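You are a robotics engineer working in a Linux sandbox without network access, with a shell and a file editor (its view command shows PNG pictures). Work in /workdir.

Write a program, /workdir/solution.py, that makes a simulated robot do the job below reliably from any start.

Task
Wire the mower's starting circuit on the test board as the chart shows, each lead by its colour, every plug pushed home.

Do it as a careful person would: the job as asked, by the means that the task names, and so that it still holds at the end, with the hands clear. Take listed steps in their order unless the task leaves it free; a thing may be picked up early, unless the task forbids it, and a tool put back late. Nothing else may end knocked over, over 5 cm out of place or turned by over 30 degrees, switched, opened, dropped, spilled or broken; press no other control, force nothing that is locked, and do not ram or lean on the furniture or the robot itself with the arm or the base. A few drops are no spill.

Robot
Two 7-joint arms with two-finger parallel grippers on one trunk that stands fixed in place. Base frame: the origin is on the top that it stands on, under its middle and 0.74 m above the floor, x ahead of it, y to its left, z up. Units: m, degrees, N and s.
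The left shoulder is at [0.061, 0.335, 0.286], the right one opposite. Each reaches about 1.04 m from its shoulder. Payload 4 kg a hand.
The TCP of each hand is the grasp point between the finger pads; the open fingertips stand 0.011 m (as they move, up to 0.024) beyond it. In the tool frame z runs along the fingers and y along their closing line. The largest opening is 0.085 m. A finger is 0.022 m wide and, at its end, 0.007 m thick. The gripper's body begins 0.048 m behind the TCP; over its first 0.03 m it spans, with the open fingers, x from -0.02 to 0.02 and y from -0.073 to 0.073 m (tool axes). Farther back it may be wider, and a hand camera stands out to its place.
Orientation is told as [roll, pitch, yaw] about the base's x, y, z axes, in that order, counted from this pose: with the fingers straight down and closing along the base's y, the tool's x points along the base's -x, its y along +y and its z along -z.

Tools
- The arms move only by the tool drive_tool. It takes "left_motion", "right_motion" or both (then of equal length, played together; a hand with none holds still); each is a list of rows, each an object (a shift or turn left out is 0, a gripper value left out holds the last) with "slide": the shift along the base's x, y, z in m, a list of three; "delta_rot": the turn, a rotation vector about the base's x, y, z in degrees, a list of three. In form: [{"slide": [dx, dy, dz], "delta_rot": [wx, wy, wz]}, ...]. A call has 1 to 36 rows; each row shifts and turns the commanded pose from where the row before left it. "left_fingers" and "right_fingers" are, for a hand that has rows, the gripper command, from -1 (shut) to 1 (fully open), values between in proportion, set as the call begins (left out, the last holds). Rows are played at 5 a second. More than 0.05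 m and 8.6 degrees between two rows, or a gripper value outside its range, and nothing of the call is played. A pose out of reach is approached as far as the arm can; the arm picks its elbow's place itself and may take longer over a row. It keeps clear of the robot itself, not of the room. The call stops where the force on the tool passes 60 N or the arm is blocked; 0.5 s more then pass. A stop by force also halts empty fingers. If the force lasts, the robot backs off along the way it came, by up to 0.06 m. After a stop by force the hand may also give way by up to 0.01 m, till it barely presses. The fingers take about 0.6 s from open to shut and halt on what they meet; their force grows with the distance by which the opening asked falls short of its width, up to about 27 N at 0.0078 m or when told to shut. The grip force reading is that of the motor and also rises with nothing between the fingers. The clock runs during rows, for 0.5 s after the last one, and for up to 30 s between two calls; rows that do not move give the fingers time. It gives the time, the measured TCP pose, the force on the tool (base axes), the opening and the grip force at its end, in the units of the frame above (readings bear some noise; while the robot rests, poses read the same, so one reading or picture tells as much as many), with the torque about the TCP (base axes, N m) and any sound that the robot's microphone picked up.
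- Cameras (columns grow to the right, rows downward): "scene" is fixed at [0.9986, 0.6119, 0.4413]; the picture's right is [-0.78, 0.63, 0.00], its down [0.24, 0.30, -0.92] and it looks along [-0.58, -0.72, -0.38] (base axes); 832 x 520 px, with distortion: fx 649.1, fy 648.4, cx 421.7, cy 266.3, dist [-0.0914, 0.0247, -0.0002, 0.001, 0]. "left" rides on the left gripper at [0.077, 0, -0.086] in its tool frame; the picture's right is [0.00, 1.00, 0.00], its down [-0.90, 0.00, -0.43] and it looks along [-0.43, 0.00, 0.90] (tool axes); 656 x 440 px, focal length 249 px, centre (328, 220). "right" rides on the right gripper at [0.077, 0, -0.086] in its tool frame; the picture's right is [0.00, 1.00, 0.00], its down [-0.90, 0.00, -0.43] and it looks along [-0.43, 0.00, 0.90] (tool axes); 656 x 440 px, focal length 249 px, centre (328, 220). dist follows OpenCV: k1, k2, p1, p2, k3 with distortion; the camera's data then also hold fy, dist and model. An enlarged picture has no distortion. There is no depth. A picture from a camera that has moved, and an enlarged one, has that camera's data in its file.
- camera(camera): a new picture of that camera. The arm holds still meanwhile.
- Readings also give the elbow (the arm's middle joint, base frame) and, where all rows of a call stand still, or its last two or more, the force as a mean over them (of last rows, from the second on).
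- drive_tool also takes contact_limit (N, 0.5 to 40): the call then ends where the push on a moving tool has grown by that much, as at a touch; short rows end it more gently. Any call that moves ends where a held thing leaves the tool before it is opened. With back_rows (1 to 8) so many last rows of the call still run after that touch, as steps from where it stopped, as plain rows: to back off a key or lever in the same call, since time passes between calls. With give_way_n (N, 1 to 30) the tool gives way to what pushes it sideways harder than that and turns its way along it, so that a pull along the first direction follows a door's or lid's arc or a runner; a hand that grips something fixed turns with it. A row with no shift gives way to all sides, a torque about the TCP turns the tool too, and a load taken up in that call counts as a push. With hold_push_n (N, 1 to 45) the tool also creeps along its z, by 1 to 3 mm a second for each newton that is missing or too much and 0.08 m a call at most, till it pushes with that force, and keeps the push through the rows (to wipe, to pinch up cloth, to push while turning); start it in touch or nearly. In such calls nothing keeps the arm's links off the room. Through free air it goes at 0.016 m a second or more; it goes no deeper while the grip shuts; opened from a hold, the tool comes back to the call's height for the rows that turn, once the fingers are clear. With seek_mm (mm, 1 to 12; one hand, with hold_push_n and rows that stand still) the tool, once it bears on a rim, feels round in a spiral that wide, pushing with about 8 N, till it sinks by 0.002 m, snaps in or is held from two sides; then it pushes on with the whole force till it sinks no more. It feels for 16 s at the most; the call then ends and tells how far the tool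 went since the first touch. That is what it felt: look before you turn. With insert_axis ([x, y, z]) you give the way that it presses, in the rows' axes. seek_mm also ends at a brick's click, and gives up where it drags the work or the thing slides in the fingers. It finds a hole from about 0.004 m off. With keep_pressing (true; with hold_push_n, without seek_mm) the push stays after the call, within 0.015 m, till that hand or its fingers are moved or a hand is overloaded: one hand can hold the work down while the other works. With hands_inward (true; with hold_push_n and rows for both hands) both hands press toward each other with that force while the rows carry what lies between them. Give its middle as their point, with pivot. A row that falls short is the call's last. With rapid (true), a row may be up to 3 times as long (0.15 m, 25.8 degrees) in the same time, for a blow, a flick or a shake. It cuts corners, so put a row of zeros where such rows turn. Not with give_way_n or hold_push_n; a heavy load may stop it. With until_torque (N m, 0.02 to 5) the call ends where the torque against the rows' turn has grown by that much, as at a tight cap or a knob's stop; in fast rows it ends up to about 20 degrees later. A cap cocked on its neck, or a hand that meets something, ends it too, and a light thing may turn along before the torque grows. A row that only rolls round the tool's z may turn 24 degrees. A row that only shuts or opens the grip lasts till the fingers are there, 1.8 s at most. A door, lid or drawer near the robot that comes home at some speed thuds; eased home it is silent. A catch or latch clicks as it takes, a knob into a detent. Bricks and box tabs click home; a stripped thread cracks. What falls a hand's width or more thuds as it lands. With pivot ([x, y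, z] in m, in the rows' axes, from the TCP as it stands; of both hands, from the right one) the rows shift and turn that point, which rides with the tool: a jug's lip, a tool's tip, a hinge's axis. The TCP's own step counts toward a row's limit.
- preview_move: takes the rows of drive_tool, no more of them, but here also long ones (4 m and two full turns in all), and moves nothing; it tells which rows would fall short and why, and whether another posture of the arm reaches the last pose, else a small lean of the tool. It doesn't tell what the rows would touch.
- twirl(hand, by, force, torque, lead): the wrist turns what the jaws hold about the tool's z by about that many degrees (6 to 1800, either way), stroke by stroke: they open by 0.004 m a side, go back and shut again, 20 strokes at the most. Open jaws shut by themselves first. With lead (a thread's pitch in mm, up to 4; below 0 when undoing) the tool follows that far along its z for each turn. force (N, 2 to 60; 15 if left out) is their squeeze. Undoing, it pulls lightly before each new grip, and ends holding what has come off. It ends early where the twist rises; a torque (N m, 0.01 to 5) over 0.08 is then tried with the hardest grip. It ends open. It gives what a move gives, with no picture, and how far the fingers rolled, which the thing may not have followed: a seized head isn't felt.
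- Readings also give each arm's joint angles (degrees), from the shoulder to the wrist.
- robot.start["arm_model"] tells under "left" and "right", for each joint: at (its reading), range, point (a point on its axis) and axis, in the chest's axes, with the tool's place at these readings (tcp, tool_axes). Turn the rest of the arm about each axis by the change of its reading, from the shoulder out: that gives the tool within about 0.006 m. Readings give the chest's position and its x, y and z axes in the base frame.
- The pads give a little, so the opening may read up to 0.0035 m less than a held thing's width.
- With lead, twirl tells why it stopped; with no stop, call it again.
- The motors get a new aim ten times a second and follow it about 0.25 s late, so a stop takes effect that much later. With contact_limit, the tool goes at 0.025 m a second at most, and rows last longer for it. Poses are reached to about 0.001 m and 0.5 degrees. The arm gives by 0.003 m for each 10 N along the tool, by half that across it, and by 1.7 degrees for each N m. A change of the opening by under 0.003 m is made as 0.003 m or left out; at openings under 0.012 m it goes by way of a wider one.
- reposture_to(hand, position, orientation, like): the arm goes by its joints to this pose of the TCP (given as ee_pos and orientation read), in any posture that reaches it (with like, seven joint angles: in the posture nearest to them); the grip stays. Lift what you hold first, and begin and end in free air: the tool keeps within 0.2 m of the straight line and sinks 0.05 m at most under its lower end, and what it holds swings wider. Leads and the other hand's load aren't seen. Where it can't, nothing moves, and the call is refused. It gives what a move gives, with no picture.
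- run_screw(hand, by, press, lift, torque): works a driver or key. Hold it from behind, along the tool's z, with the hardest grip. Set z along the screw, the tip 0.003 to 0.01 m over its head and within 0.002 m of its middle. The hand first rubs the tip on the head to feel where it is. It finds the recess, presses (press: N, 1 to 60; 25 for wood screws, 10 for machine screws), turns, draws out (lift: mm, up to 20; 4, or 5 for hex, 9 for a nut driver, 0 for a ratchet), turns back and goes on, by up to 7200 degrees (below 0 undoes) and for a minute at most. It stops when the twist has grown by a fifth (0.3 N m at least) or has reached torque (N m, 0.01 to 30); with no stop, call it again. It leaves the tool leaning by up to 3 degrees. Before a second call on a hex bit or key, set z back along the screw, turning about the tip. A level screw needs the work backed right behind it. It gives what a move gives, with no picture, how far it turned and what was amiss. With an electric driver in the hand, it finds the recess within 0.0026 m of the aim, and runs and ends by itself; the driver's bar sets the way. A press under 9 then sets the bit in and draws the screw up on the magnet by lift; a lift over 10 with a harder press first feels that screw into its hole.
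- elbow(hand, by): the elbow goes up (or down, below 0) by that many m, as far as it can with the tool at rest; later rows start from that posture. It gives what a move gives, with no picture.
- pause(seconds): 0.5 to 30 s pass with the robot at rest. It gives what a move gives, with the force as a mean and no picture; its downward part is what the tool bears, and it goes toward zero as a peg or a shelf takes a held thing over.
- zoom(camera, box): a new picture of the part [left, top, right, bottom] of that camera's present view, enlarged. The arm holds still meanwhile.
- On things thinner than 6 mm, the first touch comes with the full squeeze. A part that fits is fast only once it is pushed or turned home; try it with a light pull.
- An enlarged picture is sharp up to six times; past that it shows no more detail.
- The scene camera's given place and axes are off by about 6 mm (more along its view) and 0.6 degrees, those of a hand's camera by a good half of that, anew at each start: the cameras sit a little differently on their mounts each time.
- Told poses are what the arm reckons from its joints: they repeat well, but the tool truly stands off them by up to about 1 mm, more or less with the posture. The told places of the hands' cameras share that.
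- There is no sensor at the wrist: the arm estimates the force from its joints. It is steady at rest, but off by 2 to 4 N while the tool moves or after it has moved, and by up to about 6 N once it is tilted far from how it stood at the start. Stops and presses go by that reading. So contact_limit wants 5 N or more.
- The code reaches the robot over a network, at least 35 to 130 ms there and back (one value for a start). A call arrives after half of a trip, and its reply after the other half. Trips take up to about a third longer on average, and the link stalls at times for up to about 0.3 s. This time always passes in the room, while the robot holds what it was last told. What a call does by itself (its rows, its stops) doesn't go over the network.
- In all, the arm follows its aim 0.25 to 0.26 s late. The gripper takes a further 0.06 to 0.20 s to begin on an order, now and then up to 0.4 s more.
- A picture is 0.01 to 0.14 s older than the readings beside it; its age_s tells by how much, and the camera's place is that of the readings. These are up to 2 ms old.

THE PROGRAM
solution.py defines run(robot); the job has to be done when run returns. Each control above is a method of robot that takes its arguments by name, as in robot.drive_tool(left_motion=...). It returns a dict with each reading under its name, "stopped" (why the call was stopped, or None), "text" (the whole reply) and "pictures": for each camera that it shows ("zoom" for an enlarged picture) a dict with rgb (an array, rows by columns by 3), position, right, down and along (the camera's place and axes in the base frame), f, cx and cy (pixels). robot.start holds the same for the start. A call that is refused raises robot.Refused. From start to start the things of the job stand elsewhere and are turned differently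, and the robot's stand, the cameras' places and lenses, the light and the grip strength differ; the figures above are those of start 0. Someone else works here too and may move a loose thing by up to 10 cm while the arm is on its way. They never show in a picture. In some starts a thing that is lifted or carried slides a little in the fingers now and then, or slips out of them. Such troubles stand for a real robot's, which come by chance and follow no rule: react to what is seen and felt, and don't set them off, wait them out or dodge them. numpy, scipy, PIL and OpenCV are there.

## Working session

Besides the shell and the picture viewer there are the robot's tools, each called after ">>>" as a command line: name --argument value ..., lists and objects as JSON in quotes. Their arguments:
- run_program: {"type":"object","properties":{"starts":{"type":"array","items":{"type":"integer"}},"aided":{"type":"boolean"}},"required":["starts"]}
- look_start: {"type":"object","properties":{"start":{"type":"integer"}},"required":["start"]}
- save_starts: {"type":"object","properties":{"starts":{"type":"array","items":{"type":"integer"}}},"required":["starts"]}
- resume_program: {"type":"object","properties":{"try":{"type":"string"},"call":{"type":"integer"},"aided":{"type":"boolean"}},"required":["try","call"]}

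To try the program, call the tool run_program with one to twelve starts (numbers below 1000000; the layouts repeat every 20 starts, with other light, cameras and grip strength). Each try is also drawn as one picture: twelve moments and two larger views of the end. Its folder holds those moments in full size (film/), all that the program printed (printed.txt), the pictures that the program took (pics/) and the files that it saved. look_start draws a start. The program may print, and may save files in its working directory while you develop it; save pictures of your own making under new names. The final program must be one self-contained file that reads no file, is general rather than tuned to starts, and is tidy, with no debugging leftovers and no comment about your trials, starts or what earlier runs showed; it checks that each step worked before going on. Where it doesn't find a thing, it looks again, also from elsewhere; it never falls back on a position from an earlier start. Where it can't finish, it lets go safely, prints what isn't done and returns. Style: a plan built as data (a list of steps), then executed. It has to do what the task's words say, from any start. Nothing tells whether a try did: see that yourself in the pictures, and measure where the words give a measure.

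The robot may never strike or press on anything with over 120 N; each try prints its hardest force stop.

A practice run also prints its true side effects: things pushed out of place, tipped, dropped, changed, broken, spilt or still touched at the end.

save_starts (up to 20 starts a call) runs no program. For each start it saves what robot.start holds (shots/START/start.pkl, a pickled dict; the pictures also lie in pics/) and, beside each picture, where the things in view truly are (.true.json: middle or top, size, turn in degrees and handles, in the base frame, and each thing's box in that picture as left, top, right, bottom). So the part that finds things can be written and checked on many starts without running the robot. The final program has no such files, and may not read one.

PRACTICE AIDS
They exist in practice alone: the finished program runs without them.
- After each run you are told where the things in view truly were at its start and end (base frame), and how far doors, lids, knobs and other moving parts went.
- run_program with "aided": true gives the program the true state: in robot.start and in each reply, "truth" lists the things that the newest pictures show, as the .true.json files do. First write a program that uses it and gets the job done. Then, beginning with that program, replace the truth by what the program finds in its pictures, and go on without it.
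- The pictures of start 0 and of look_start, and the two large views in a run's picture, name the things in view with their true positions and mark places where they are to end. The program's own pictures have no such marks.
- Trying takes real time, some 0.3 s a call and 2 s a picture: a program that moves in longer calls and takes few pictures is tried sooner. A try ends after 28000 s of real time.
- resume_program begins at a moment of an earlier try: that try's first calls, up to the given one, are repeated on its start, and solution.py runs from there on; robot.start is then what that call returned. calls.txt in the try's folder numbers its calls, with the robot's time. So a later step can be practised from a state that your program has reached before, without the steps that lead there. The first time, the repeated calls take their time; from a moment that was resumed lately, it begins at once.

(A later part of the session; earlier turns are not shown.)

```bash
cd /workdir; cat src/d_rig.py
```

```text
# ---------------------------------------------------------------------------------------------
# Moving and looking
# ---------------------------------------------------------------------------------------------

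class Rig:
    """The robot, with what it last told and what is known of its cameras and its room."""

    def __init__(self, robot):
        self.robot, self.told = robot, dict(robot.start)
        self.arms = {hand: Arm(robot.start, hand) for hand in HANDS}
        self.room = Room(self.arms)
        self.mounts = {hand: np.zeros(6) for hand in HANDS}
        self.random = np.random.default_rng(0)
        self.sounds = Counter()  # what the microphone has picked up: plugs snap home and pop out
        self.lenses = {}  # each hand's camera, placed in the tool's frame
        for hand in HANDS:
            picture, (position, rotation) = robot.start["pictures"][hand], self.pose(hand)
            self.lenses[hand] = {**picture, "position": (picture["position"] - position) @ rotation,
                                 **{name: picture[name] @ rotation for name in ("right", "down", "along")}}

    def call(self, name, **arguments):
        try:
            reply = getattr(self.robot, name)(**arguments)
        except self.robot.Refused as refusal:
            raise Trouble(f"{name} was refused: {refusal}") from refusal
        self.told.update(reply)
        self.sounds.update(sound for sound in ("snap", "pop") if sound in str(reply.get("heard")))
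        return reply

    def pose(self, hand):
        turn = Rotation.from_euler("xyz", self.told[f"{hand}_orientation"], degrees=True)
        return np.array(self.told[f"{hand}_ee_pos"]), turn.as_matrix() * [-1, 1, -1]

    def joints(self, hand):
        return np.radians(self.told[f"{hand}_joint angles"])

    def opening(self, hand):
        return self.told[f"{hand}_opening"]

    def force(self, hand):
        return np.array(self.told[f"{hand}_ft_force"])

    # ---- straight moves ----

    def drive(self, hand, poses, step=0.02, opening=None, **options):
        """Moves the tool straight through these poses, by at most step a row."""
        (position, rotation), rows = self.pose(hand), []
        for goal, aim in poses:
            shift, turn = goal - position, Rotation.from_matrix(aim @ rotation.T).as_rotvec(degrees=True)
            count = int(max(np.linalg.norm(shift) / step, np.linalg.norm(turn) / 7)) + 1
            rows += [{"slide": (shift / count).tolist(), "delta_rot": (turn / count).tolist()}] * count
            position, rotation = goal, aim
        if opening is not None:
            options[f"{hand}_fingers"] = opening / 0.0425 - 1
        for first in range(0, len(rows), 36):
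            reply = self.call("drive_tool", **{f"{hand}_motion": rows[first:first + 36]}, **options)
            if reply["stopped"]:
                break
        return reply

    def settle(self, hand, pose):
        """Brings the tool to this pose from above, and makes good what it then misses by."""
        position, rotation = pose
        stopped = self.drive(hand, [(position + 0.002 * UP, rotation), pose], step=0.004, contact_limit=14)["stopped"]
        for _ in range(2):
            if not stopped and np.linalg.norm(self.pose(hand)[0] - position) > 0.0006:
                self.drive(hand, [pose])
        note("   settle mm", 1000 * (self.pose(hand)[0] - position), stopped or "")

    def shift(self, hand, by, **options):
        position, rotation = self.pose(hand)
        return self.drive(hand, [(position + by, rotation)], **options)

    def nudge(self, hand, by):
        """Shifts the tool's aim, which may lie inside what it presses on, and waits for the force to settle.
        Tells whether the arm was stopped, which puts its aim back where the tool is."""
        count = min(int(np.linalg.norm(by) / 0.0015) + 1, 33)
        rows = [{"slide": (by / count).tolist()}] * count + [{}] * 3
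        return bool(self.call("drive_tool", **{f"{hand}_motion": rows})["stopped"])

    def set_fingers(self, hand, opening):
        return self.call("drive_tool", **{f"{hand}_motion": [{}] * 3, f"{hand}_fingers": opening / 0.0425 - 1})

    def shake_off(self, hand):
        """Turns the fingers down and opens them wide, so that a lead that has caught on them slides off."""
        position, rotation = self.pose(hand)
        down = Rotation.align_vectors(-UP, rotation[:, 2])[0].as_matrix() @ rotation
        for height in (0.0, 0.03, 0.06, 0.1):
            place = position + (rotation - down) @ FINGERTIP + height * UP
            if place[2] > 0.08 and self.room.hand_cost(hand, place, down, hand_balls(WIDE)) < 0.5:
                self.drive(hand, [(position + height * UP, rotation)], contact_limit=12)
                self.drive(hand, [(place, down)], contact_limit=12)
                self.set_fingers(hand, WIDE)
                break
        self.shift(hand, 0.06 * UP, contact_limit=12)
        self.set_fingers(hand, OPEN)

    # ---- moves by the joints ----

    def hop(self, hand, joints):
        """A short move by the joints."""
        position, rotation, _, _ = self.arms[hand].forward(joints)
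        orientation = Rotation.from_matrix(rotation * [-1, 1, -1]).as_euler("xyz", degrees=True)
        reply = self.call("reposture_to", hand=hand, position=position.tolist(), orientation=orientation.tolist(),
                          like=np.degrees(joints).tolist())
        if reply["stopped"]:
            raise Snagged(f"the {hand} arm was held up on its way")
        if np.linalg.norm(self.pose(hand)[0] - position) > 0.01:
            raise Trouble(f"the {hand} arm didn't get there")

    def travel(self, hand, goal):
        """Takes the empty hand to these joint angles by a way that keeps high and clear of things."""
        arm, start, room = self.arms[hand], self.joints(hand), copy.copy(self.room)
        if np.abs(goal - start).max() < DEG:
            return
        room.arms = {name: self.arms[name].capsules(self.joints(name)) for name in HANDS}
        balls, times = hand_balls(self.opening(hand)), np.linspace(0, 1, 51)
        straight, bulge = start + times[:, None] * (goal - start), np.interp(times, [0, 0.12, 0.88, 1], [0, 1, 1, 0])

        def costs(detours):
            ways = straight + bulge[:, None] * detours[:, None]
            position, rotation, pivots, _ = arm.forward(ways)
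            lowest = (carried(position, rotation, balls[:, :3])[..., 2] - balls[:, 3]).min(-1)
            cost = room.hand_cost(hand, position, rotation, balls, 0.03) + 0.2 * arm.strain(ways)
            cost += room.link_cost(hand, arm.shoulder, pivots[..., 3, :], pivots[..., 5, :])
            cost += (np.maximum(0.26 - lowest, 0) / 0.12) ** 2  # the cords arch that high
            cost = np.where(np.cumprod(np.isinf(cost), 1), 3, np.minimum(cost, 1e4))  # a tight start may be left
            return cost.mean(1) + 0.3 * np.linalg.norm(detours, axis=1) + 0.1 * detours.any(1)

        detours = self.random.normal(size=(90, 7)) * self.random.uniform(0, 0.6, (90, 1))
        detours[:5] = np.outer([0, 0.1, 0.2, 0.35, 0.5], [0, -1, 0, 0, 0, 0.5, 0])
        for spread in (0.15, 0.06, 0):
            cost = costs(detours)
            best = detours[np.argsort(cost)[:4]]
            detours = np.r_[best, np.repeat(best, 10, 0) + self.random.normal(size=(40, 7)) * spread]
        if cost.min() > 100:
            raise Trouble(f"no clear way for the {hand} arm")
        way = straight + bulge[:, None] * best[0]
        corners = way[[0, 6, 44, 50]] if best[0].any() else way[[0, 50]]
        stops = [start]
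        for a, b in zip(corners, corners[1:]):
            count = int(np.max(np.abs(b - a) * [1, 1, 1, 1, 0.8, 0.8, 0.4]) / (40 * DEG)) + 1
            stops += list(np.linspace(a, b, count + 1)[1:])
        for last, joints in zip(stops, stops[1:]):
            try:
                self.hop(hand, joints)
            except Snagged:
                self.hop(hand, last)
                self.shake_off(hand)
                raise

    def park(self, hand):
        if np.abs(self.joints(hand) - self.arms[hand].rest).max() > 10 * DEG:
            self.travel(hand, self.arms[hand].rest)

    def go(self, hand, goal):
        """Brings this hand to the joint angles, with the other one out of its way."""
        self.park(other(hand))
        self.travel(hand, goal)

    def rate(self, hand, position, rotation, cost, start=None, effort=0.0):
        """For ways of the tool (poses along the second axis) with costs so far: their costs with the
        arm's share, and the joint angles along each. effort weighs the move from start to the first pose."""
        arm, chosen = self.arms[hand], np.isfinite(cost)
        cost, result = cost.copy(), np.zeros(position.shape[:2] + (7,))
        if not chosen.any():
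            return cost, result
        joints, elbow, wrist = arm.postures(position[chosen], rotation[chosen])
        toll = arm.strain(joints) + np.tile(self.room.link_cost(hand, arm.shoulder, elbow, wrist) + 0.3 * SWIVELS ** 2, 2)
        toll /= np.sqrt(position.shape[1])
        total, links = toll[:, 0], []
        if start is not None:
            total = total + effort * np.linalg.norm((joints[:, 0] - start) * JOINT_WEIGHTS, axis=-1)
        for k in range(1, position.shape[1]):
            change = joints[:, k, :, None] - joints[:, k - 1, None]
            steps = total[:, None] + 0.5 * ((change * JOINT_WEIGHTS) ** 2).sum(-1)
            steps[np.abs(change).max(-1) > 70 * DEG] = np.inf
            links.append(steps.argmin(-1))
            total = steps.min(-1) + toll[:, k]
        rows, picks = np.arange(len(total)), [total.argmin(1)]
        for link in links[::-1]:
            picks.insert(0, link[rows, picks[0]])
        cost[chosen] += total.min(1)
        result[chosen] = joints[rows[:, None], np.arange(len(picks)), np.array(picks).T]
        return cost, result

    # ---- pictures ----

    def lens_shows(self, hand, points):
        """Which of the points the hand's camera would show now."""
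        (position, rotation), lens = self.pose(hand), View(self.lenses[hand], self.mounts[hand])
        lens.cover_with(hand_balls(self.opening(hand)))
        return lens.shows((points - position) @ rotation)

    def picture(self, hand, points=None, margin=0.0):
        """A picture from the hand's camera; with points, one enlarged on them and a margin in metres."""
        if points is None:
            picture = self.call("camera", camera=hand)["pictures"][hand]
        else:
            position, rotation = self.pose(hand)
            lens, local = View(self.lenses[hand], self.mounts[hand]), (np.atleast_2d(points) - position) @ rotation
            pixels = np.clip(lens.project(local), 0, lens.size)
            margin = margin * lens.focal[0] / np.linalg.norm(local.mean(0) - lens.eye)
            size = lens.size * np.clip(((np.ptp(pixels, axis=0) + 2 * margin) / lens.size).max(), 1 / 6, 1)
            corner = np.clip((pixels.min(0) + pixels.max(0) - size) / 2, 0, lens.size - size)
            picture = self.call("zoom", camera=hand, box=np.r_[corner, corner + size].tolist())["pictures"]["zoom"]
        (position, rotation), lens = self.pose(hand), self.lenses[hand]  # the camera is placed as the tool is told
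        picture = {**picture, "position": position + rotation @ lens["position"],
                   **{name: rotation @ lens[name] for name in ("right", "down", "along")}}
        view, balls = View(picture, self.mounts[hand]), hand_balls(self.opening(hand))
        balls[:, :3] = carried(position, rotation, balls[:, :3])
        links = self.room.posts + [link for name in HANDS for link in self.arms[name].capsules(self.joints(name))[:2]]
        view.cover_with(np.concatenate([balls] + [np.linspace([*a, r], [*b, r], 16) for a, b, r in links]))
        return view

    def look_at(self, points, distance, hands=HANDS, toward=UP, unlike=()):
        """Puts a hand's camera where it sees the points from about that far and from that side, turned
        well away from the rotations in unlike. Tells which hand."""
        slants = np.r_[[[0, 0]], grid(np.radians([15, 30, 45]), np.arange(8) * 45 * DEG)]
        slant, side, roll = np.c_[np.repeat(slants, 12, 0), np.tile(np.arange(12) * 30 * DEG, len(slants))].T
        facing = spin(2, bearing(toward)) @ spin(1, np.arccos(toward[2])) @ spin(2, side) @ spin(1, slant)
        rotation = facing @ spin(2, roll - side) @ spin(1, -10 * DEG) @ DOWNWARD  # the fingers hide the picture's foot
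        eyes = points.mean(0) + distance * facing[..., 2]
        base = 2.5 * slant ** 2
        if self.room.board is not None:
            base += 4 * np.array([hidden_by_board(self.room.board, eye, points).mean() for eye in eyes])
        for earlier in unlike:
            base += 3 * np.maximum(1.5 - Rotation.from_matrix(rotation @ earlier.T).magnitude(), 0)
        sights, options = points + np.linspace(0.15, 0.9, 8)[:, None, None, None] * (eyes[:, None] - points), []
        for hand in hands:
            lens, balls = View(self.lenses[hand], self.mounts[hand]), hand_balls(self.opening(hand))
            position = eyes - turned(rotation, lens.eye)
            pixels = lens.project((points - position[:, None]) @ rotation)
            cost = base + 4 * np.mean(~lens.inside(pixels, 8) | (pixels[..., 1] > 0.54 * lens.size[1]), 1)
            hidden = (self.room.tall_things(sights, hand) < 0.012).any(0)
            cost += 5 * hidden.mean(1)
            cost += self.room.hand_cost(hand, position, rotation, balls, 0.04)
            cost += (np.maximum(0.2 - position[:, 2], 0) / 0.05) ** 2
            cost, joints = self.rate(hand, position[:, None], rotation[:, None], cost, self.joints(hand), 0.25)
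            for i in cheapest(cost, 60):
                own = [segment_distance(sights[:, i], a, b) < r + 0.012 for a, b, r in self.arms[hand].capsules(joints[i, 0])[:2]]
                options.append((cost[i] + 5 * np.mean(np.any(own, (0, 1)) & ~hidden[i]), hand, joints[i, 0]))
        if not options:
            raise Trouble("no arm can look there")
        _, hand, joints = min(options, key=lambda option: option[0])
        self.go(hand, joints)
        return hand
```

```bash
cd /workdir; cat src/e_plan.py
```

```text
# ---------------------------------------------------------------------------------------------
# Planning how to handle a plug. A state is eight numbers: the held plug's middle, its yaw, its
# pitch (pin down) and the grip: the hand's lean over the cord; its roll, which is 0 with the camera
# toward the pin and pi with the camera toward the cord; and how far it is set back from the pin.
# A way is a row of states.
# ---------------------------------------------------------------------------------------------

UPRIGHT_GRIPS = np.r_[grid([41, 48], [0], [0]), grid([15, 23, 30, 37], [180], [0]),  # these reach a socket
                      [(15, 180, 7), (23, 180, 4.5), (30, 180, 3.5)]] * [DEG, DEG, 0.001]
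LYING_GRIPS = np.r_[UPRIGHT_GRIPS, DEG * grid([-25, 0, 25], [0], [0]), DEG * grid([-40, -20, 0], [180], [0])]
PRESSING_GRIPS = DEG * np.r_[grid([20, 30, 45, 60], [180], [0]), grid([45, 60], [0], [0])]
PROUD = 0.007  # how high a plug stands in its socket before it is pushed home
HOVER = 0.012  # the pin's height over a socket while the camera lines it up
GRIPPED = 3  # a move's first states lead up to the plug; at this one it is gripped, at the next one lifted
Move = namedtuple("Move", "cost hand states joints")
NO_MOVE = Move(np.inf, None, None, None)


def plug_frames(states):
    return spin(2, states[..., 3]) @ spin(1, states[..., 4])


def tool_poses(states):
    """The tool's positions and rotations. The pads' lowest corners reach just past the plug's axis."""
    frame, lean = plug_frames(states), states[..., 5]
    rotation = frame @ spin(1, -lean) @ DOWNWARD @ spin(2, states[..., 6])
    ahead = np.sign(lean) * (0.009 - PAD_HALF * np.cos(lean)) - states[..., 7]
    height = PAD_HALF * np.abs(np.sin(lean)) + 0.001 - PLUG_RADIUS
    tip = states[..., :3] + ahead[..., None] * frame[..., 0] + height[..., None] * frame[..., 2]
    return tip - rotation @ FINGERTIP, rotation


def state_of(plug):
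    return np.r_[plug.middle, bearing(plug.axis), -np.arcsin(plug.axis[2]), 0, 0, 0]


def upright(hole):
    return np.r_[hole + UP * PLUG_FACE, 0, np.pi / 2, 0, 0, 0]


def stands_up(state):
    return state[4] > 60 * DEG


def moved(states, by):
    return states + np.concatenate([by, np.zeros(np.shape(by)[:-1] + (5,))], -1)


def raised(states, height):
    return moved(states, height * UP)


def tail(states):
    """Where the cord can begin to bend."""
    return states[..., :3] - 0.05 * plug_frames(states)[..., 0]


def carry(starts, ends, hanging):
    """Ways from each start to each end, turning either way where the turn is wide. They pass at several heights;
    with hanging, up over the lead's own middle, so high that it hangs free and then comes to lie behind the plug.
    Gives the ways and, for each, which start and end it joins."""
    rises = [0.0] if hanging else [0.01, 0.04, 0.1]
    pairs = grid(np.arange(len(starts)), np.arange(len(ends)), np.arange(len(rises)), [0, 1])
    first, last = starts[pairs[:, 0]], ends[pairs[:, 1]].copy()
    turn = wrap(last[:, 3] - first[:, 3])
    turn -= 2 * np.pi * np.sign(turn) * pairs[:, 3]
    last[:, 3] = first[:, 3] + turn
    t = np.linspace(0, 1, 10 if hanging else 8)
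    ways = first[:, None] + t[:, None] * (last - first)[:, None]
    if hanging:
        share = np.array([0, 0, 0, 0.1, 0.5, 0.9, 1, 1, 1, 1])
        behind = sum(np.array(backs)[:, None] * plug_frames(states[:, None])[..., :2, 0] for states, backs in (
            (first, [0, 0.06, 0.1, 0.1, 0.05, 0, 0, 0, 0, 0]), (last, [0, 0, 0, 0, 0.07, 0.14, 0.14, 0.1, 0.04, 0])))
        ways[:, 1:-1, 2] = [0.2, 0.32, 0.44, 0.48, 0.44, 0.32, 0.22, 0.12]
    else:
        share, behind = np.clip(1.3 * t - 0.15, 0, 1), 0
        level = np.maximum(first[:, 2], last[:, 2]) + np.take(rises, pairs[:, 2])
        ways[:, 1:-1, 2] = level[:, None]
        ways[:, 1, 2] = np.minimum(level, first[:, 2] + 0.09)
        ways[:, -2, 2] = np.where(last[:, 2] > first[:, 2], (level + last[:, 2]) / 2, level)
    ways[..., :2] = first[:, None, :2] + share[:, None] * (last - first)[:, None, :2] - behind
    kept = (pairs[:, 3] == 0) | ((np.abs(turn) > np.pi) & (np.abs(turn) < 240 * DEG))
    return ways[kept], pairs[kept, 0], pairs[kept, 1]


def best_move(moves):
    return min([NO_MOVE, *moves], key=lambda move: move.cost)


class Planner:
    """Plans the moves of one plug of a lead, given the state of its other plug, if that is known.
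    So that a move that failed isn't simply made again, those moves are shunned, and chance has a say by whim."""

    def __init__(self, rig, table, colour, length, partner, failed, whim):
        self.rig, self.room, self.table, self.colour = rig, rig.room, table, colour
        self.length, self.partner, self.failed, self.whim = length, partner, failed, whim
        self.anchored = partner is not None and stands_up(partner)

    def chance(self, count):
        return self.rig.random.uniform(0, self.whim, count)

    def shortfall(self, states):
        """By how much the cord is too short to reach to these states without pulling."""
        if self.partner is None:
            return np.full(states.shape[:-1], -1.0)
        return np.linalg.norm(tail(states) - tail(self.partner), axis=-1) + 0.11 - self.length

    def aftermath(self, firsts, seconds, socket):
        """The cost of where a loose lead's second plug is dragged to as its first one goes into the socket.
        The nearer of the two is drawn round toward the socket; the farther one slides back after its cord."""
        hole, board = self.room.socket(socket), self.room.board
        away = (seconds[..., :3] - hole) * [1, 1, 0]
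        distance = np.linalg.norm(away, axis=-1, keepdims=True)
        nearer = distance < np.linalg.norm(firsts[..., :2] - hole[:2], axis=-1, keepdims=True)
        slide = np.where(nearer, 0.09, np.clip(1.3 * (distance - 0.47 * self.length), 0.02, 0.15))
        slide = np.maximum(slide, distance + 0.1 - self.length) * unit(2 * unit(away) + ~nearer * heading(seconds[..., 3]))
        rest = relative(board, seconds[..., :3] - slide)
        gap, behind = box_distance(rest, *BOARD_BOXES[0][:2]), np.clip(-1 - rest[..., 0] / 0.06, 0, 1)
        over_a_part = hidden_by_board(board, hole + 0.005 * UP, hole + 0.005 * UP + away)
        return 12 * crowding(np.maximum(gap, 0), 0.07) + 8 * behind + 8 * over_a_part

    def rate(self, hand, ways, cost=0.0, start=None):
        """The ways' costs with the hand's, the arm's and the cord's share, and the joint angles along them."""
        shortfall = self.shortfall(ways).max(1)
        cost = cost + (2 * crowding(0.02 - shortfall, 0.05) if self.anchored else 8 * np.maximum(shortfall, 0))
        position, rotation = tool_poses(ways)
        feasible = np.isfinite(cost)
        nearness = self.room.hand_cost(hand, position[feasible], rotation[feasible], hand_balls(OPEN))
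        cost[feasible] += nearness.max(1) + nearness.mean(1)
        return self.rig.rate(hand, position, rotation, cost, start, 0.03)

    def pick(self, hand, ways, costs):
        """The best of these ways, which have these costs so far, as a move."""
        for move in self.failed:
            change = ways[:, -1] - move.states[-1]
            alike = (np.linalg.norm(change[:, :3], axis=1) < 0.03) & (np.abs(wrap(change[:, 3])) < 20 * DEG)
            costs = costs + alike * (move.hand == hand) * (1 + (np.abs(change[:, 5:7]).sum(1) < DEG))
        costs, joints = self.rate(hand, ways, costs, self.rig.joints(hand))
        return Move(costs.min(), hand, ways[costs.argmin()], joints[costs.argmin()])

    def approach(self, states):
        """Ways up to a plug: to one that stands, along the fingers; to one that lies, by two places that give
        the camera a clear sight of it, then over it and down."""
        if stands_up(states[0]):
            back = np.array([0.06, 0.055, 0.03, 0])[:, None] * tool_poses(states)[1][:, None, :, 2]
            return moved(states[:, None], np.outer([0.06, 0.01, 0, 0], UP) - back)
        aside = heading(states[:, 3] + np.pi / 2)
        aside *= 0.035 * np.sign((aside[:, :2] * (states[:, :2] - self.room.board[:2])).sum(1))[:, None]
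        over = moved(states, 0.065 * UP - 0.0175 * (1 + np.cos(states[:, 6:7])) * heading(states[:, 3]))
        return np.stack([moved(over, aside), over, raised(states, 0.04), states], 1)

    def carry_cost(self, ways):
        """The cost of twisting the cord, of passing close over the board and of dragging a loose plug up to it."""
        inner, last = ways[:, 1:-1], ways[:, -1]
        ends = inner[..., None, :3] + np.outer([0, PLUG_TIP], [1, 0, 0]) @ transposed(plug_frames(inner))
        clearance = (self.room.low_things(ends) - [PLUG_RADIUS, 0.002]).min((1, 2))
        lifted = (ways[..., 2].max(1) - last[:, 2]) * (stands_up(last.T) & (not self.anchored))
        return 0.15 * (last[:, 3] - ways[:, 0, 3]) ** 2 + 2 * crowding(clearance - 0.005, 0.03 if self.anchored else 0.02) + 20 * lifted

    def grips(self, hand, state, grips, count, seating=False):
        """The best few states of the hand at the plug in this state, their own costs and their whole costs.
        With seating, the hand brings the plug there; else it comes to take it."""
        turns = np.arange(24) * 15 * DEG if stands_up(state) else span(14 * DEG, 7 * DEG)
        turn = np.tile(turns, len(grips))
        states = np.c_[state[:5] + np.outer(turn, np.eye(5)[3]), np.repeat(grips, len(turns), 0)]
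        costs = self.chance(len(states)) + 0.6 * (states[:, 7] > 0)
        if not stands_up(state):
            costs += 8 * turn ** 2 + 0.3 * np.abs(states[:, 5])
        elif self.partner is not None:  # the cord should leave away from the hand
            costs += 0.8 * np.maximum(np.cos(turn - bearing(self.partner[:3] - state[:3])) + 0.2, 0) ** 2
        ways = np.stack([raised(states, 0.05), states], 1) if seating else self.approach(states)
        totals = self.rate(hand, ways, costs)[0]
        best = cheapest(totals, count)
        return states[best], costs[best], totals[best]

    def seats(self, hand, socket, grip, count):
        return self.grips(hand, raised(upright(self.room.socket(socket)), PROUD), [grip], count, seating=True)

    def best_way(self, hand, starts, ends, drop, cost=0.0, hanging=False):
        """The best move that takes the plug at one of the starts and brings it down by drop to one of the ends."""
        (starts, start_costs), (ends, end_costs) = starts[:2], ends[:2]
        if not len(starts) or not len(ends):
            return NO_MOVE
        ways, first, last = carry(raised(starts, 0.04), raised(ends, drop), hanging)
        for arm in self.rig.arms.values():  # a hand that passes high needs room round the arms' columns
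            outward = ways[:, 1:-1, :2] - arm.shoulder[:2]
            lack = np.minimum(ways[:, 1:-1, 2] - 0.05, 0.16) - np.linalg.norm(outward, axis=-1)
            ways[:, 1:-1, :2] += np.maximum(lack, 0)[..., None] * unit(outward)
        costs = cost + start_costs[first] + end_costs[last] + self.carry_cost(ways)
        ways = np.concatenate([self.approach(starts[first]), ways, raised(ways[:, -1:], -drop)], 1)
        return self.pick(hand, ways, costs)

    def to_socket(self, state, socket):
        """The best move of the plug from this state straight into the socket."""
        moves, drop = [], PLUG_TIP - PLUG_FACE - PROUD + HOVER + 0.015 * self.anchored
        for hand in HANDS:
            for grip in UPRIGHT_GRIPS:
                starts = self.grips(hand, state, [grip], 2)
                if len(starts[0]):
                    cost = 3 * (grip[0] - 30 * DEG) ** 2  # a level hand pushes poorly
                    moves.append(self.best_way(hand, starts, self.seats(hand, socket, grip, 10), drop, cost))
        return best_move(moves)

    def to_standing(self, socket, height=2 * PROUD, turn=0.0):
        """The best move of an empty hand up to the plug in this socket, that high on it, and round it by turn."""
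        moves = []
        for hand in HANDS:
            states, costs, _ = self.grips(hand, raised(upright(self.room.socket(socket)), height), PRESSING_GRIPS, 30)
            if len(states):
                ways = np.concatenate([self.approach(states), states[:, None] + turn * np.eye(8)[3]], 1)
                reach = np.linalg.norm(states[0, :3] - self.rig.arms[hand].shoulder)
                costs += 2 * (states[:, 5] - 55 * DEG) ** 2 + 10 * max(reach - 0.7, 0)  # a stretched arm pushes weakly
                moves.append(self.pick(hand, ways, costs))
        return best_move(moves)

    def onward(self, spots, socket):
        """For each spot, the cost of going on from there into the socket, also if the plug turns a little."""
        costs = np.full(len(spots), np.inf)
        for hand in HANDS:
            for grip in UPRIGHT_GRIPS:
                seat = self.seats(hand, socket, grip, 1)[2]
                if len(seat):
                    gripped = np.c_[spots[:, :5], np.tile(grip, (len(spots), 1))][:, None]
                    gripped = gripped + np.outer([-12 * DEG, 0, 12 * DEG], np.eye(8)[3])
                    costs = np.minimum(costs, self.rate(hand, gripped)[0] + seat)
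        return costs

    def bare_spots(self, yaws):
        """States of the plug on bare table, with these yaws."""
        places = placed(self.room.board, grid(span(0.2, 0.02), span(0.6, 0.02), [PLUG_RADIUS]))
        places = places[self.table.free_round(places, self.colour) > 0.02]
        return np.c_[np.repeat(places, len(yaws), 0), np.tile(grid(yaws, [0], [0], [0], [0]), (len(places), 1))]

    def room_along(self, spots, distances):
        """How far the table is bare round the plug's line, at these distances ahead of it."""
        points = spots[:, None, :3] + np.array(distances)[:, None] * heading(spots[:, 3:4])
        return self.table.free_round(points, self.colour).min(1)

    def cramping(self, spots):
        return 2 * crowding(self.room_along(spots, [-0.04, -0.015, 0.015]) - 0.012, 0.035)

    def spots_at_ease(self, state, socket):
        """Spots for the free plug of an anchored lead, with its cord at ease, and their costs up to the socket."""
        spots = self.bare_spots(np.arange(24) * 15 * DEG)
        slant = np.abs(wrap(spots[:, 3] - bearing(spots[:, :3] - self.partner[:3])))
        turn = slant if stands_up(state) else np.abs(wrap(spots[:, 3] - state[3]))  # a cord undoes a wide turn
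        costs = 2 * np.minimum(slant, turn) ** 2 + 0.25 * turn ** 4 + 2 * np.linalg.norm(spots[:, :3] - state[:3], axis=1)
        shortfall = self.shortfall(spots)
        costs += 10 * np.abs(shortfall + 0.02) + crowding(0.005 - shortfall, 0.01) + self.cramping(spots)
        best = cheapest(costs, 1000)
        return spots[best], costs[best] + self.onward(spots[best], socket)

    def spots_nearby(self, state, sockets):
        """Spots to which a loose lead can be shifted by this plug, its other one going most of the way with it,
        and their costs up to the first socket."""
        spots = self.bare_spots(state[3] + span(15 * DEG, 15 * DEG))
        mates = self.partner + (spots - state) * [0.75, 0.75, 0, 1, 0, 0, 0, 0]
        shifts, turns = (spots - state)[:, :3], (spots - state)[:, 3]
        pushes = np.maximum(shifts @ np.c_[-heading(state[3]), unit((self.partner - state)[:3])], 0)  # a cord wants pulling
        costs = 12 * np.linalg.norm(shifts, axis=1) + 25 * pushes.sum(1) + 4 * turns ** 2
        costs += sum(self.cramping(states) + 5 * crowding(self.table.inland(states[:, :3]) - 0.02, 0.06) for states in (spots, mates))
        totals = np.full(len(spots), np.inf)
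        for firsts, seconds in (spots, mates), (mates, spots):
            for socket in sockets:
                so_far = costs + self.aftermath(firsts, seconds, socket)
                best = cheapest(np.where(so_far + 1 < totals.min(), so_far, np.inf), 150)
                totals[best] = np.minimum(totals[best], so_far[best] + self.onward(firsts[best], socket))
        return spots, totals

    def to_spot(self, state, sockets, handles=()):
        """The best move of the plug to a spot from where its lead goes well into these free sockets.
        Handles are states of pieces of its cord; if there are any, it is towed by one of them."""
        spots, costs = self.spots_at_ease(state, sockets[0]) if self.anchored else self.spots_nearby(state, sockets)
        if not handles:
            return self.lay(state, spots, costs)
        moves, turns = [], plug_frames(spots) @ plug_frames(state).T
        for handle in handles:
            ends = spots + np.c_[turns @ (handle - state)[:3], np.tile((handle - state)[3:], (len(spots), 1))]
            moves.append(self.lay(handle, ends, costs + wrap(spots[:, 3] - state[3]) ** 2 + 20 * np.linalg.norm((handle - state)[:3])))
        return best_move(moves)

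    def lay_out(self, state, sockets):
        """The best move that lifts the whole lead by this plug and lays it out on bare table."""
        spots = self.bare_spots(np.arange(24) * 15 * DEG)
        far_ends = moved(spots, -0.72 * self.length * heading(spots[:, 3])) + np.pi * np.eye(8)[3]
        costs = 6 * crowding(self.room_along(spots, np.linspace(-0.24, 0.03, 10)) - 0.01, 0.07)
        costs += 60 * np.maximum(-0.02 - relative(self.room.board, far_ends[:, :3])[:, 0], 0)
        best = cheapest(costs, 1500)
        spots, far_ends, costs = spots[best], far_ends[best], costs[best]
        onward = [np.minimum(self.onward(spots, socket), 8) + self.aftermath(spots, far_ends, socket) for socket in sockets]
        return self.lay(state, spots, costs + 0.5 * np.min(onward, 0), hanging=True)

    def lay(self, state, spots, costs, hanging=False):
        """The best move of the plug from this state to one of the spots, which have these costs."""
        best, left, moves = [], costs + self.chance(len(costs)), []
        while len(best) < 40 and np.isfinite(left).any():  # the cheapest spots that differ from one another
            best.append(left.argmin())
            change = spots - spots[best[-1]]
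            left[(np.linalg.norm(change[:, :2], axis=1) < 0.03) & (np.abs(wrap(change[:, 3])) < 25 * DEG)] = np.inf
        for hand in HANDS if best else ():
            starts = self.grips(hand, state, UPRIGHT_GRIPS if stands_up(state) else LYING_GRIPS, 8)
            for start, cost in zip(*starts[:2]):
                ends = np.c_[spots[best, :5], np.tile(start[5:], (len(best), 1))]
                few = cheapest(self.rate(hand, ends[:, None], costs[best])[0], 8)
                moves.append(self.best_way(hand, (start[None], cost[None]), (ends[few], costs[best][few]), 0.04, 0, hanging))
        return best_move(moves)
```

```bash
cd /workdir; cat src/e_touch.py
```

```text
# ---------------------------------------------------------------------------------------------
# Handling a plug
# ---------------------------------------------------------------------------------------------

# Where the pin is tried, from where the hole is thought to be: away from the hand, and aside.
PECKS = 0.001 * np.array([(0, 0), (0, 0), (1.6, 0), (-1.6, 0), (0, 1.5), (0, -1.5), (3.2, 0)])
FAIR, CLEAR = 0.9, 1.0  # the least scores of a held plug that is believed where it is expected, and however it sits
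SHOULDER = PLUG_FACE + 0.013  # how high a plug's shoulder stands over its socket when it is home
NECK, BODY = 0.005, 0.0095  # the least openings of fingers that are shut on a plug's neck and on its body
GAUGE = 0.0085  # an opening that clears a plug's neck but not its body


class Grasp:
    """One hand's work on one plug, along a planned move."""

    def __init__(self, rig, move, colour, askew):
        self.rig, self.room, self.move, self.hand, self.colour = rig, rig.room, move, move.hand, colour
        self.askew = askew  # how often the plug has just turned out to lie otherwise than was thought
        self.held = None  # the plug in the tool's frame
        self.least = 0.009  # the least opening of fingers that still hold it
        self.trail = []  # the joint angles by which it has been carried
        self.near = False  # whether the fingers may be round a plug
        self.weak = False  # whether the arm has given out in pushing

    def plug(self):
        position, rotation = self.rig.pose(self.hand)
        return Plug(self.held.score, position + rotation @ self.held.middle, rotation @ self.held.axis)

    def picture(self, plug, margin):
        return self.rig.picture(self.hand, plug_ends(plug), margin)

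    def is_clear(self, pose):
        return np.isfinite(self.room.hand_cost(self.hand, *pose, hand_balls(OPEN)))

    # ---- taking it ----

    def reach(self):
        """Brings the open fingers round the plug, and gives the plug."""
        rig, states = self.rig, self.move.states
        rig.go(self.hand, self.move.joints[0])
        plug = Plug(0, states[GRIPPED, :3], plug_frames(states[GRIPPED])[:, 0])
        if stands_up(states[GRIPPED]):
            self.near = True
            rig.drive(self.hand, [tool_poses(state) for state in states[1:GRIPPED]])
            if rig.drive(self.hand, [tool_poses(states[GRIPPED])], step=0.003, contact_limit=12)["stopped"]:
                raise Trouble("something is in the way to its plug")
            return plug
        plug, self.near = self.look_closely(plug), True
        return plug if self.descend(self.state_at(plug)) < 0.0025 else self.plough(plug)

    def look_closely(self, expected):
        """Measures the lying plug from two places close by."""
        views = [self.picture(expected, 0.025)]
        self.rig.drive(self.hand, [tool_poses(self.move.states[1])])
        views.append(self.picture(expected, 0.025))
        plug = fit_lying(views, self.colour, self.room.board, expected)
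        if plug is None:
            plug = spot_near(self.picture(expected, 0.07), self.colour, self.room.board, expected.middle, 0.05, 1)[0]
            dev_compare(self, "strayed", plug)
            raise Askew(plug) if plug.score > 0.62 and self.askew < 2 else Stuck("its plug isn't where it was seen")
        dev_compare(self, "lying", plug)
        tilted = abs(state_of(plug)[4] - self.move.states[GRIPPED, 4]) > (7 + 6 * self.askew) * DEG
        if tilted or not (self.askew > 1 or self.is_clear(tool_poses(self.state_at(plug)))):
            raise Askew(plug)
        return plug

    def state_at(self, plug):
        """The planned grip, fitted to the plug as it was measured."""
        planned, state = self.move.states[GRIPPED], state_of(plug)
        yaw = state[3] + np.clip(wrap(planned[3] - state[3]), -14 * DEG, 14 * DEG)
        pitch = planned[4] if abs(state[4] - planned[4]) < 3 * DEG else state[4]
        return np.r_[state[:2], max(state[2], PLUG_RADIUS), yaw, pitch, planned[5:]]

    def descend(self, state):
        """Lowers the hand into this state, and tells how high above it the fingers were stopped."""
        self.rig.drive(self.hand, [tool_poses(raised(state, height)) for height in (0.025, 0.016)])
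        self.rig.drive(self.hand, [tool_poses(state)], step=0.0015, contact_limit=7)
        note("   gap mm", 1000 * (self.rig.pose(self.hand)[0] - tool_poses(state)[0])[2])
        return (self.rig.pose(self.hand)[0] - tool_poses(state)[0])[2]

    def plough(self, plug):
        """Where something lies close beside the plug: sets the fingers down further along and pushes it aside."""
        rig, hand, state = self.rig, self.hand, self.state_at(plug)
        for along in (0.028, 0.05, -0.04):
            landing = moved(state, along * heading(state[3]))
            if self.is_clear(tool_poses(landing)):
                rig.shift(hand, 0.015 * UP)
                if self.descend(landing) < 0.0025:
                    rig.drive(hand, [tool_poses(raised(state, 0.001))], step=0.002, contact_limit=10)
                    plug = fit_plug([self.picture(plug, 0.015)], self.colour, plug, plug_frames(state), (0.005, 0.002, 0.001, 0.1, 0.03))
                    dev_compare(self, "ploughed", plug)
                    if plug.score < 0.3:
                        raise Stuck("its plug was pushed away")
                    rig.drive(hand, [tool_poses(self.state_at(plug))], step=0.002, contact_limit=7)
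                    return plug
        rig.shift(hand, 0.015 * UP)
        if self.descend(state) > 0.005:
            raise Stuck("there is no room for the fingers beside its plug")
        return plug

    def take(self):
        """Goes to the plug, grips it and lifts it."""
        self.lift(self.reach())
        self.trail = [self.rig.joints(self.hand)]

    def take_cord(self):
        """Goes to the cord behind the plug, grips it and lifts it."""
        rig, hand, states = self.rig, self.hand, self.move.states
        rig.go(hand, self.move.joints[0])
        self.near = True
        rig.drive(hand, [tool_poses(state) for state in states[1:GRIPPED]], contact_limit=12)
        if self.descend(states[GRIPPED]) > 0.005:
            raise Stuck("there is no room for the fingers beside its cord")
        rig.set_fingers(hand, 0.0)
        if abs(rig.opening(hand) - 0.0032) > 0.002:
            raise Stuck(f"the fingers shut to {rig.opening(hand):.4f} m, which isn't a cord alone")
        self.held, self.least = Plug(0, FINGERTIP, UP), 0.001
        rig.shift(hand, UP * 0.04, step=0.005)
        self.trail = [rig.joints(hand)]

    def lift(self, plug):
        """Shuts the fingers on this plug and raises it, out of its socket if it stands in one."""
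        rig, hand, pops = self.rig, self.hand, self.rig.sounds["pop"]
        rig.set_fingers(hand, 0.0)
        if rig.opening(hand) > 0.0135:  # a cord lies alongside: grip above it
            rig.set_fingers(hand, OPEN)
            rig.shift(hand, 0.0035 * UP)
            rig.set_fingers(hand, 0.0)
        if abs(rig.opening(hand) - 0.0118) > 0.0017:
            raise Stuck(f"the fingers shut to {rig.opening(hand):.4f} m, which isn't a plug alone")
        position, rotation = rig.pose(hand)
        in_plane = np.array([1, 0, 1])
        self.held = Plug(plug.score, (plug.middle - position) @ rotation * in_plane, unit(plug.axis @ rotation * in_plane))
        rig.shift(hand, UP * 0.04, step=0.005)
        if stands_up(state_of(plug)):
            rig.sounds["pop"] = pops
        self.measure()

    def check_hold(self):
        if self.rig.opening(self.hand) < self.least:
            self.held = None
            raise Trouble("its plug slipped out of the fingers")

    def measure(self):
        """Makes sure of the plug in the fingers and measures how it sits there. Gives the picture."""
        self.check_hold()
        (position, rotation), expected = self.rig.pose(self.hand), self.plug()
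        view = self.picture(expected, 0.01)
        dev_compare(self, "prior", expected)
        plug = fit_held(view, self.colour, expected, rotation[:, 1])
        dev_compare(self, "held", plug)
        dev_average(self, view, expected, plug)
        if plug.score > (FAIR if expected.score < 0.5 or plug.axis @ expected.axis > np.cos(4 * DEG) else CLEAR):
            self.held = Plug(plug.score, (plug.middle - position) @ rotation, plug.axis @ rotation)
        return view

    # ---- carrying it ----

    def carry(self):
        """Carries the plug along the move, short of its last state."""
        for joints in self.move.joints[GRIPPED + 2:-1]:
            try:
                self.rig.hop(self.hand, joints)
            finally:
                self.check_hold()
            self.trail.append(joints)

    def pose_for(self, middle, axis):
        """The tool's pose, turned least from its present one, that puts the held plug there."""
        rotation = self.rig.pose(self.hand)[1]
        rotation = Rotation.align_vectors(axis, rotation @ self.held.axis)[0].as_matrix() @ rotation
        return middle - rotation @ self.held.middle, rotation

    def lower(self, state):
        """Lowers the plug, from just above, into this state or till it touches."""
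        position, rotation = tool_poses(state)
        self.rig.drive(self.hand, [(position + 0.015 * UP, rotation)])
        self.rig.drive(self.hand, [(position + 0.001 * UP, rotation)], step=0.0015, contact_limit=7)
        self.held = None

    def put_back(self):
        """Takes the plug back the way it came; where that fails, sets it down where it is."""
        try:
            self.rig.shift(self.hand, 0.02 * UP)
            for joints in self.trail[::-1]:
                self.rig.hop(self.hand, joints)
            self.lower(self.move.states[GRIPPED])
        except Trouble:
            self.rig.shift(self.hand, -UP * (self.plug().middle[2] - PLUG_RADIUS), step=0.005, contact_limit=7)

    def let_go(self, upset):
        """Puts back what the hand still holds, opens the fingers and draws them back. After an upset, or if the lead
        seems to have caught on them, it shakes them free."""
        rig, hand, pops = self.rig, self.hand, self.rig.sounds["pop"]
        if self.held is not None:
            self.put_back()
        if self.near:
            self.held, self.near = None, False
            rig.set_fingers(hand, OPEN)
            position, rotation = rig.pose(hand)
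            poses = [(position - back * rotation[:, 2] + 0.01 * UP, rotation) for back in (0.03, 0.05, 0.07)]
            poses = poses[:1] + [pose for pose in poses[1:] if self.is_clear(pose)]
            stopped = rig.drive(hand, poses + [(poses[-1][0] + 0.05 * UP, rotation)], step=0.005, contact_limit=7)["stopped"]
            if upset or stopped or rig.sounds["pop"] > pops:
                note("SHAKE", upset, stopped)
                rig.shake_off(hand)

    # ---- plugging it in ----

    def depth(self, hole):
        return (hole - plug_ends(self.plug())[1])[2]

    def level_axes(self):
        """The level directions away from the hand and aside."""
        rotation = self.rig.pose(self.hand)[1]
        return np.array([unit(rotation[:, 2] * [1, 1, 0]), rotation[:, 1]])

    def sight_hole(self, socket):
        """Holds the plug upright over the socket and measures it. Gives where the camera shows the hole,
        and whether it shows another lead's cord on the socket; a yellow one wouldn't show on brass."""
        hole = self.room.socket(socket)
        self.rig.drive(self.hand, [self.pose_for(hole + UP * (PLUG_TIP + HOVER), -UP)])
        self.measure()
        view = self.rig.picture(self.hand, hole, 0.015)
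        seen, score = find_socket(view, hole)
        colours = set(COLOURS) - {"black", self.colour, "yellow" if "solenoid" in socket else None}
        disc = hole + 0.002 * UP + np.linspace(0.002, 0.007, 6)[:, None, None] * heading(np.arange(24) * 15 * DEG)
        cord = max(np.percentile(cord_gauge(view, colour, hole, 0)(disc), 92) for colour in colours)
        note("socket", round(score, 2), 1000 * (seen - hole), "cord", cord)
        return seen if score > 0.3 else hole, cord > 0.25

    def sweep(self, hole):
        """Pushes a cord off the socket with the pin, which goes round it as widely as there is room."""
        rig, hand = self.rig, self.hand
        position, rotation = self.pose_for(hole + UP * (PLUG_TIP + 0.0015), -UP)
        balls = np.r_[hand_balls(OPEN), [[*self.held.middle + PLUG_FACE * self.held.axis, 0.01]]]
        places = position + heading(np.arange(13) * 30 * DEG)[:, None] * np.linspace(0, 0.03, 6)[:, None]
        clear = np.cumprod(np.isfinite(self.room.hand_cost(hand, places, rotation, balls)), 1)
        rig.drive(hand, [(position, rotation)], step=0.002, contact_limit=6)
        rig.drive(hand, [(way[count], rotation) for way, count in zip(places, clear[:, 1:].sum(1))], step=0.005, contact_limit=8)
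        note("swept", clear.sum(1))
        rig.shift(hand, HOVER * UP)

    def is_in(self, hole):
        """Whether the pin is in the hole: the arm tells so, and the plug hasn't merely given way in the fingers."""
        if self.depth(hole) < 0.0055:
            return False
        held, view, from_above = self.held, self.measure(), self.move.states[GRIPPED, 6] > 0
        bare = from_above and find_socket(view, hole)[1] > 0.66  # seen from above, a plug hides the socket it is in
        note("   in?", not bare, 1000 * self.depth(hole), np.degrees(np.arccos(-self.plug().axis[2])))
        if bare or self.depth(hole) < 0.003 or -self.plug().axis[2] < np.cos(9 * DEG):
            return False
        self.held = held
        return True

    def press(self, force, travel):
        """Presses straight down with this force, steering against the arm's sag and side loads, till a plug snaps
        home or the hand has sunk by travel or sinks no more; then eases off. Tells whether it snapped."""
        rig, hand = self.rig, self.hand
        start, rest, snaps = rig.pose(hand)[0], rig.force(hand), rig.sounds["snap"]
        aim, sunk = start.copy(), []
        for _ in range(8):
            load, position = rig.force(hand) - rest, rig.pose(hand)[0]
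            sunk.append(start[2] - position[2])
            note("      load", load, 1000 * (position - start), rig.opening(hand))
            stalled = len(sunk) > 3 and sunk[-1] - sunk[-3] < 0.0004 and load[2] > 0.8 * force
            if rig.sounds["snap"] > snaps or sunk[-1] > travel or stalled:
                break
            give = np.clip((position[2] - aim[2] + 0.003) / (max(load[2], 0) + 3), 0.0003, 0.001)
            aside = 0.00025 * np.clip(load[:2], -8, 8) + 0.8 * np.clip(start - position, -0.003, 0.003)[:2]
            step = np.r_[aside, -np.clip(give * (force - load[2]), 0, min(0.009, travel + 0.004, 0.0005 * force))]
            aim += step
            if rig.nudge(hand, step):
                aim, self.weak = rig.pose(hand)[0], True
                break
        rig.nudge(hand, rig.pose(hand)[0] - aim)
        note("   pressed", force, "snap" if rig.sounds["snap"] > snaps else "-", rig.force(hand) - rest)
        return rig.sounds["snap"] > snaps

    def enter(self, socket, sweep):
        """Lines the plug up over the socket and feels for the hole till the pin is in. Gives where the hole is."""
        rig, hand, (hole, covered) = self.rig, self.hand, self.sight_hole(socket)
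        sweep, swept, first = sweep or covered, False, self.held
        for count, offset in enumerate(PECKS @ self.level_axes()):
            if sweep:
                self.sweep(hole)
                hole, swept = self.sight_hole(socket)[0], True
            rig.settle(hand, self.pose_for(hole + offset + UP * (PLUG_TIP + 0.003), -UP))
            rig.shift(hand, -UP * 0.012, step=0.0008, contact_limit=7)
            note("peck", 1000 * offset, "depth", 1000 * self.depth(hole))
            sweep = self.depth(hole) < -0.0025  # something lies on the socket
            if 0 < self.depth(hole) < 0.006:
                self.press(10, 0.007 - self.depth(hole))
            if self.is_in(hole):
                return np.r_[(self.plug().middle + hole)[:2] / 2, self.room.socket(socket)[2]]
            self.check_hold()
            rig.shift(hand, UP * (0.005 + max(self.depth(hole), 0)), step=0.004)
            self.measure()
            loosened = self.held.axis @ first.axis < np.cos(12 * DEG) or rig.opening(hand) < 0.0105
            if loosened or (sweep and swept) or (count >= 3 and self.held.score < CLEAR):
                break
        raise Trouble(f"the hole of {socket} wasn't found")

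    def push_in(self, hole):
        """Pushes the held plug on, only gently if the hand lacks room, and leaves it to its socket. Tells whether it snapped."""
        (position, rotation), left = self.rig.pose(self.hand), PLUG_TIP - PLUG_FACE - self.depth(hole)
        self.held = None
        room = self.room.hand_cost(self.hand, position - left * UP, rotation, hand_balls(2 * PLUG_RADIUS))
        return self.press(22, left + 0.002) if np.isfinite(room) else self.press(10, 0.002)

    def pinch(self, hole, height, opening):
        """Closes the fingers on the plug in the hole, down to this height over where its shoulder is when it is home.
        Gives the width of what they feel."""
        rig, hand, rotation = self.rig, self.hand, self.rig.pose(self.hand)[1]
        corner = FINGERTIP - [PAD_HALF * np.sign(rotation[2, 0]), 0, 0]
        place = hole + UP * (SHOULDER + height + 0.0036 * max(rotation[2, 2], -0.5))  # the pads end short of the fingertips
        rig.set_fingers(hand, OPEN)
        rig.settle(hand, (place + 0.0025 * (1 - rotation[2, 2] ** 2) * self.level_axes()[0] - rotation @ corner, rotation))
        force = rig.set_fingers(hand, opening)[f"{hand}_finger_force"]
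        note("   pinch", rig.opening(hand), force)
        return rig.opening(hand) if force > 4 else 0.0

    def feels_plug(self, hole):
        return self.pinch(hole, -0.005, GAUGE) > BODY

    def gauge(self, hole):
        """Feels, just over where its shoulder should be, how the plug stands in the hole: "home" or "proud"."""
        return "proud" if self.pinch(hole, 0.002, GAUGE) > BODY else "home"

    def push_home(self, hole, snapped):
        """Pushes the plug that stands in the hole by its neck, till it has snapped and feels home.
        Tells how it stands: "home", "proud" or "gone"."""
        outcome = self.gauge(hole) if snapped else "proud"
        for force in (32, 42):
            if outcome == "proud" and not self.weak:
                if all(self.pinch(hole, height, 0.0) < NECK for height in (0.0075, 0.0045)):
                    return self.gauge(hole) if self.feels_plug(hole) else "gone"
                if self.press(force, 0.009) or snapped:
                    return self.gauge(hole)
        return outcome

    def twist(self, strokes):
        """Turns the standing plug stroke by stroke, each as far as the move says."""
        for opening, state in strokes * [(0.0, self.move.states[-1]), (OPEN, self.move.states[GRIPPED])]:
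            self.rig.set_fingers(self.hand, opening)
            self.rig.drive(self.hand, [tool_poses(state)], contact_limit=12)
            note("twist", self.rig.opening(self.hand), self.rig.force(self.hand))

    def pull_out(self, hole, pose):
        """Grips the plug in the hole again, with the tool in this pose, and lifts it out."""
        self.rig.set_fingers(self.hand, OPEN)
        self.rig.drive(self.hand, [pose], step=0.002, contact_limit=8)
        self.lift(Plug(0, hole + UP * (PLUG_FACE + 0.004), -UP))
```

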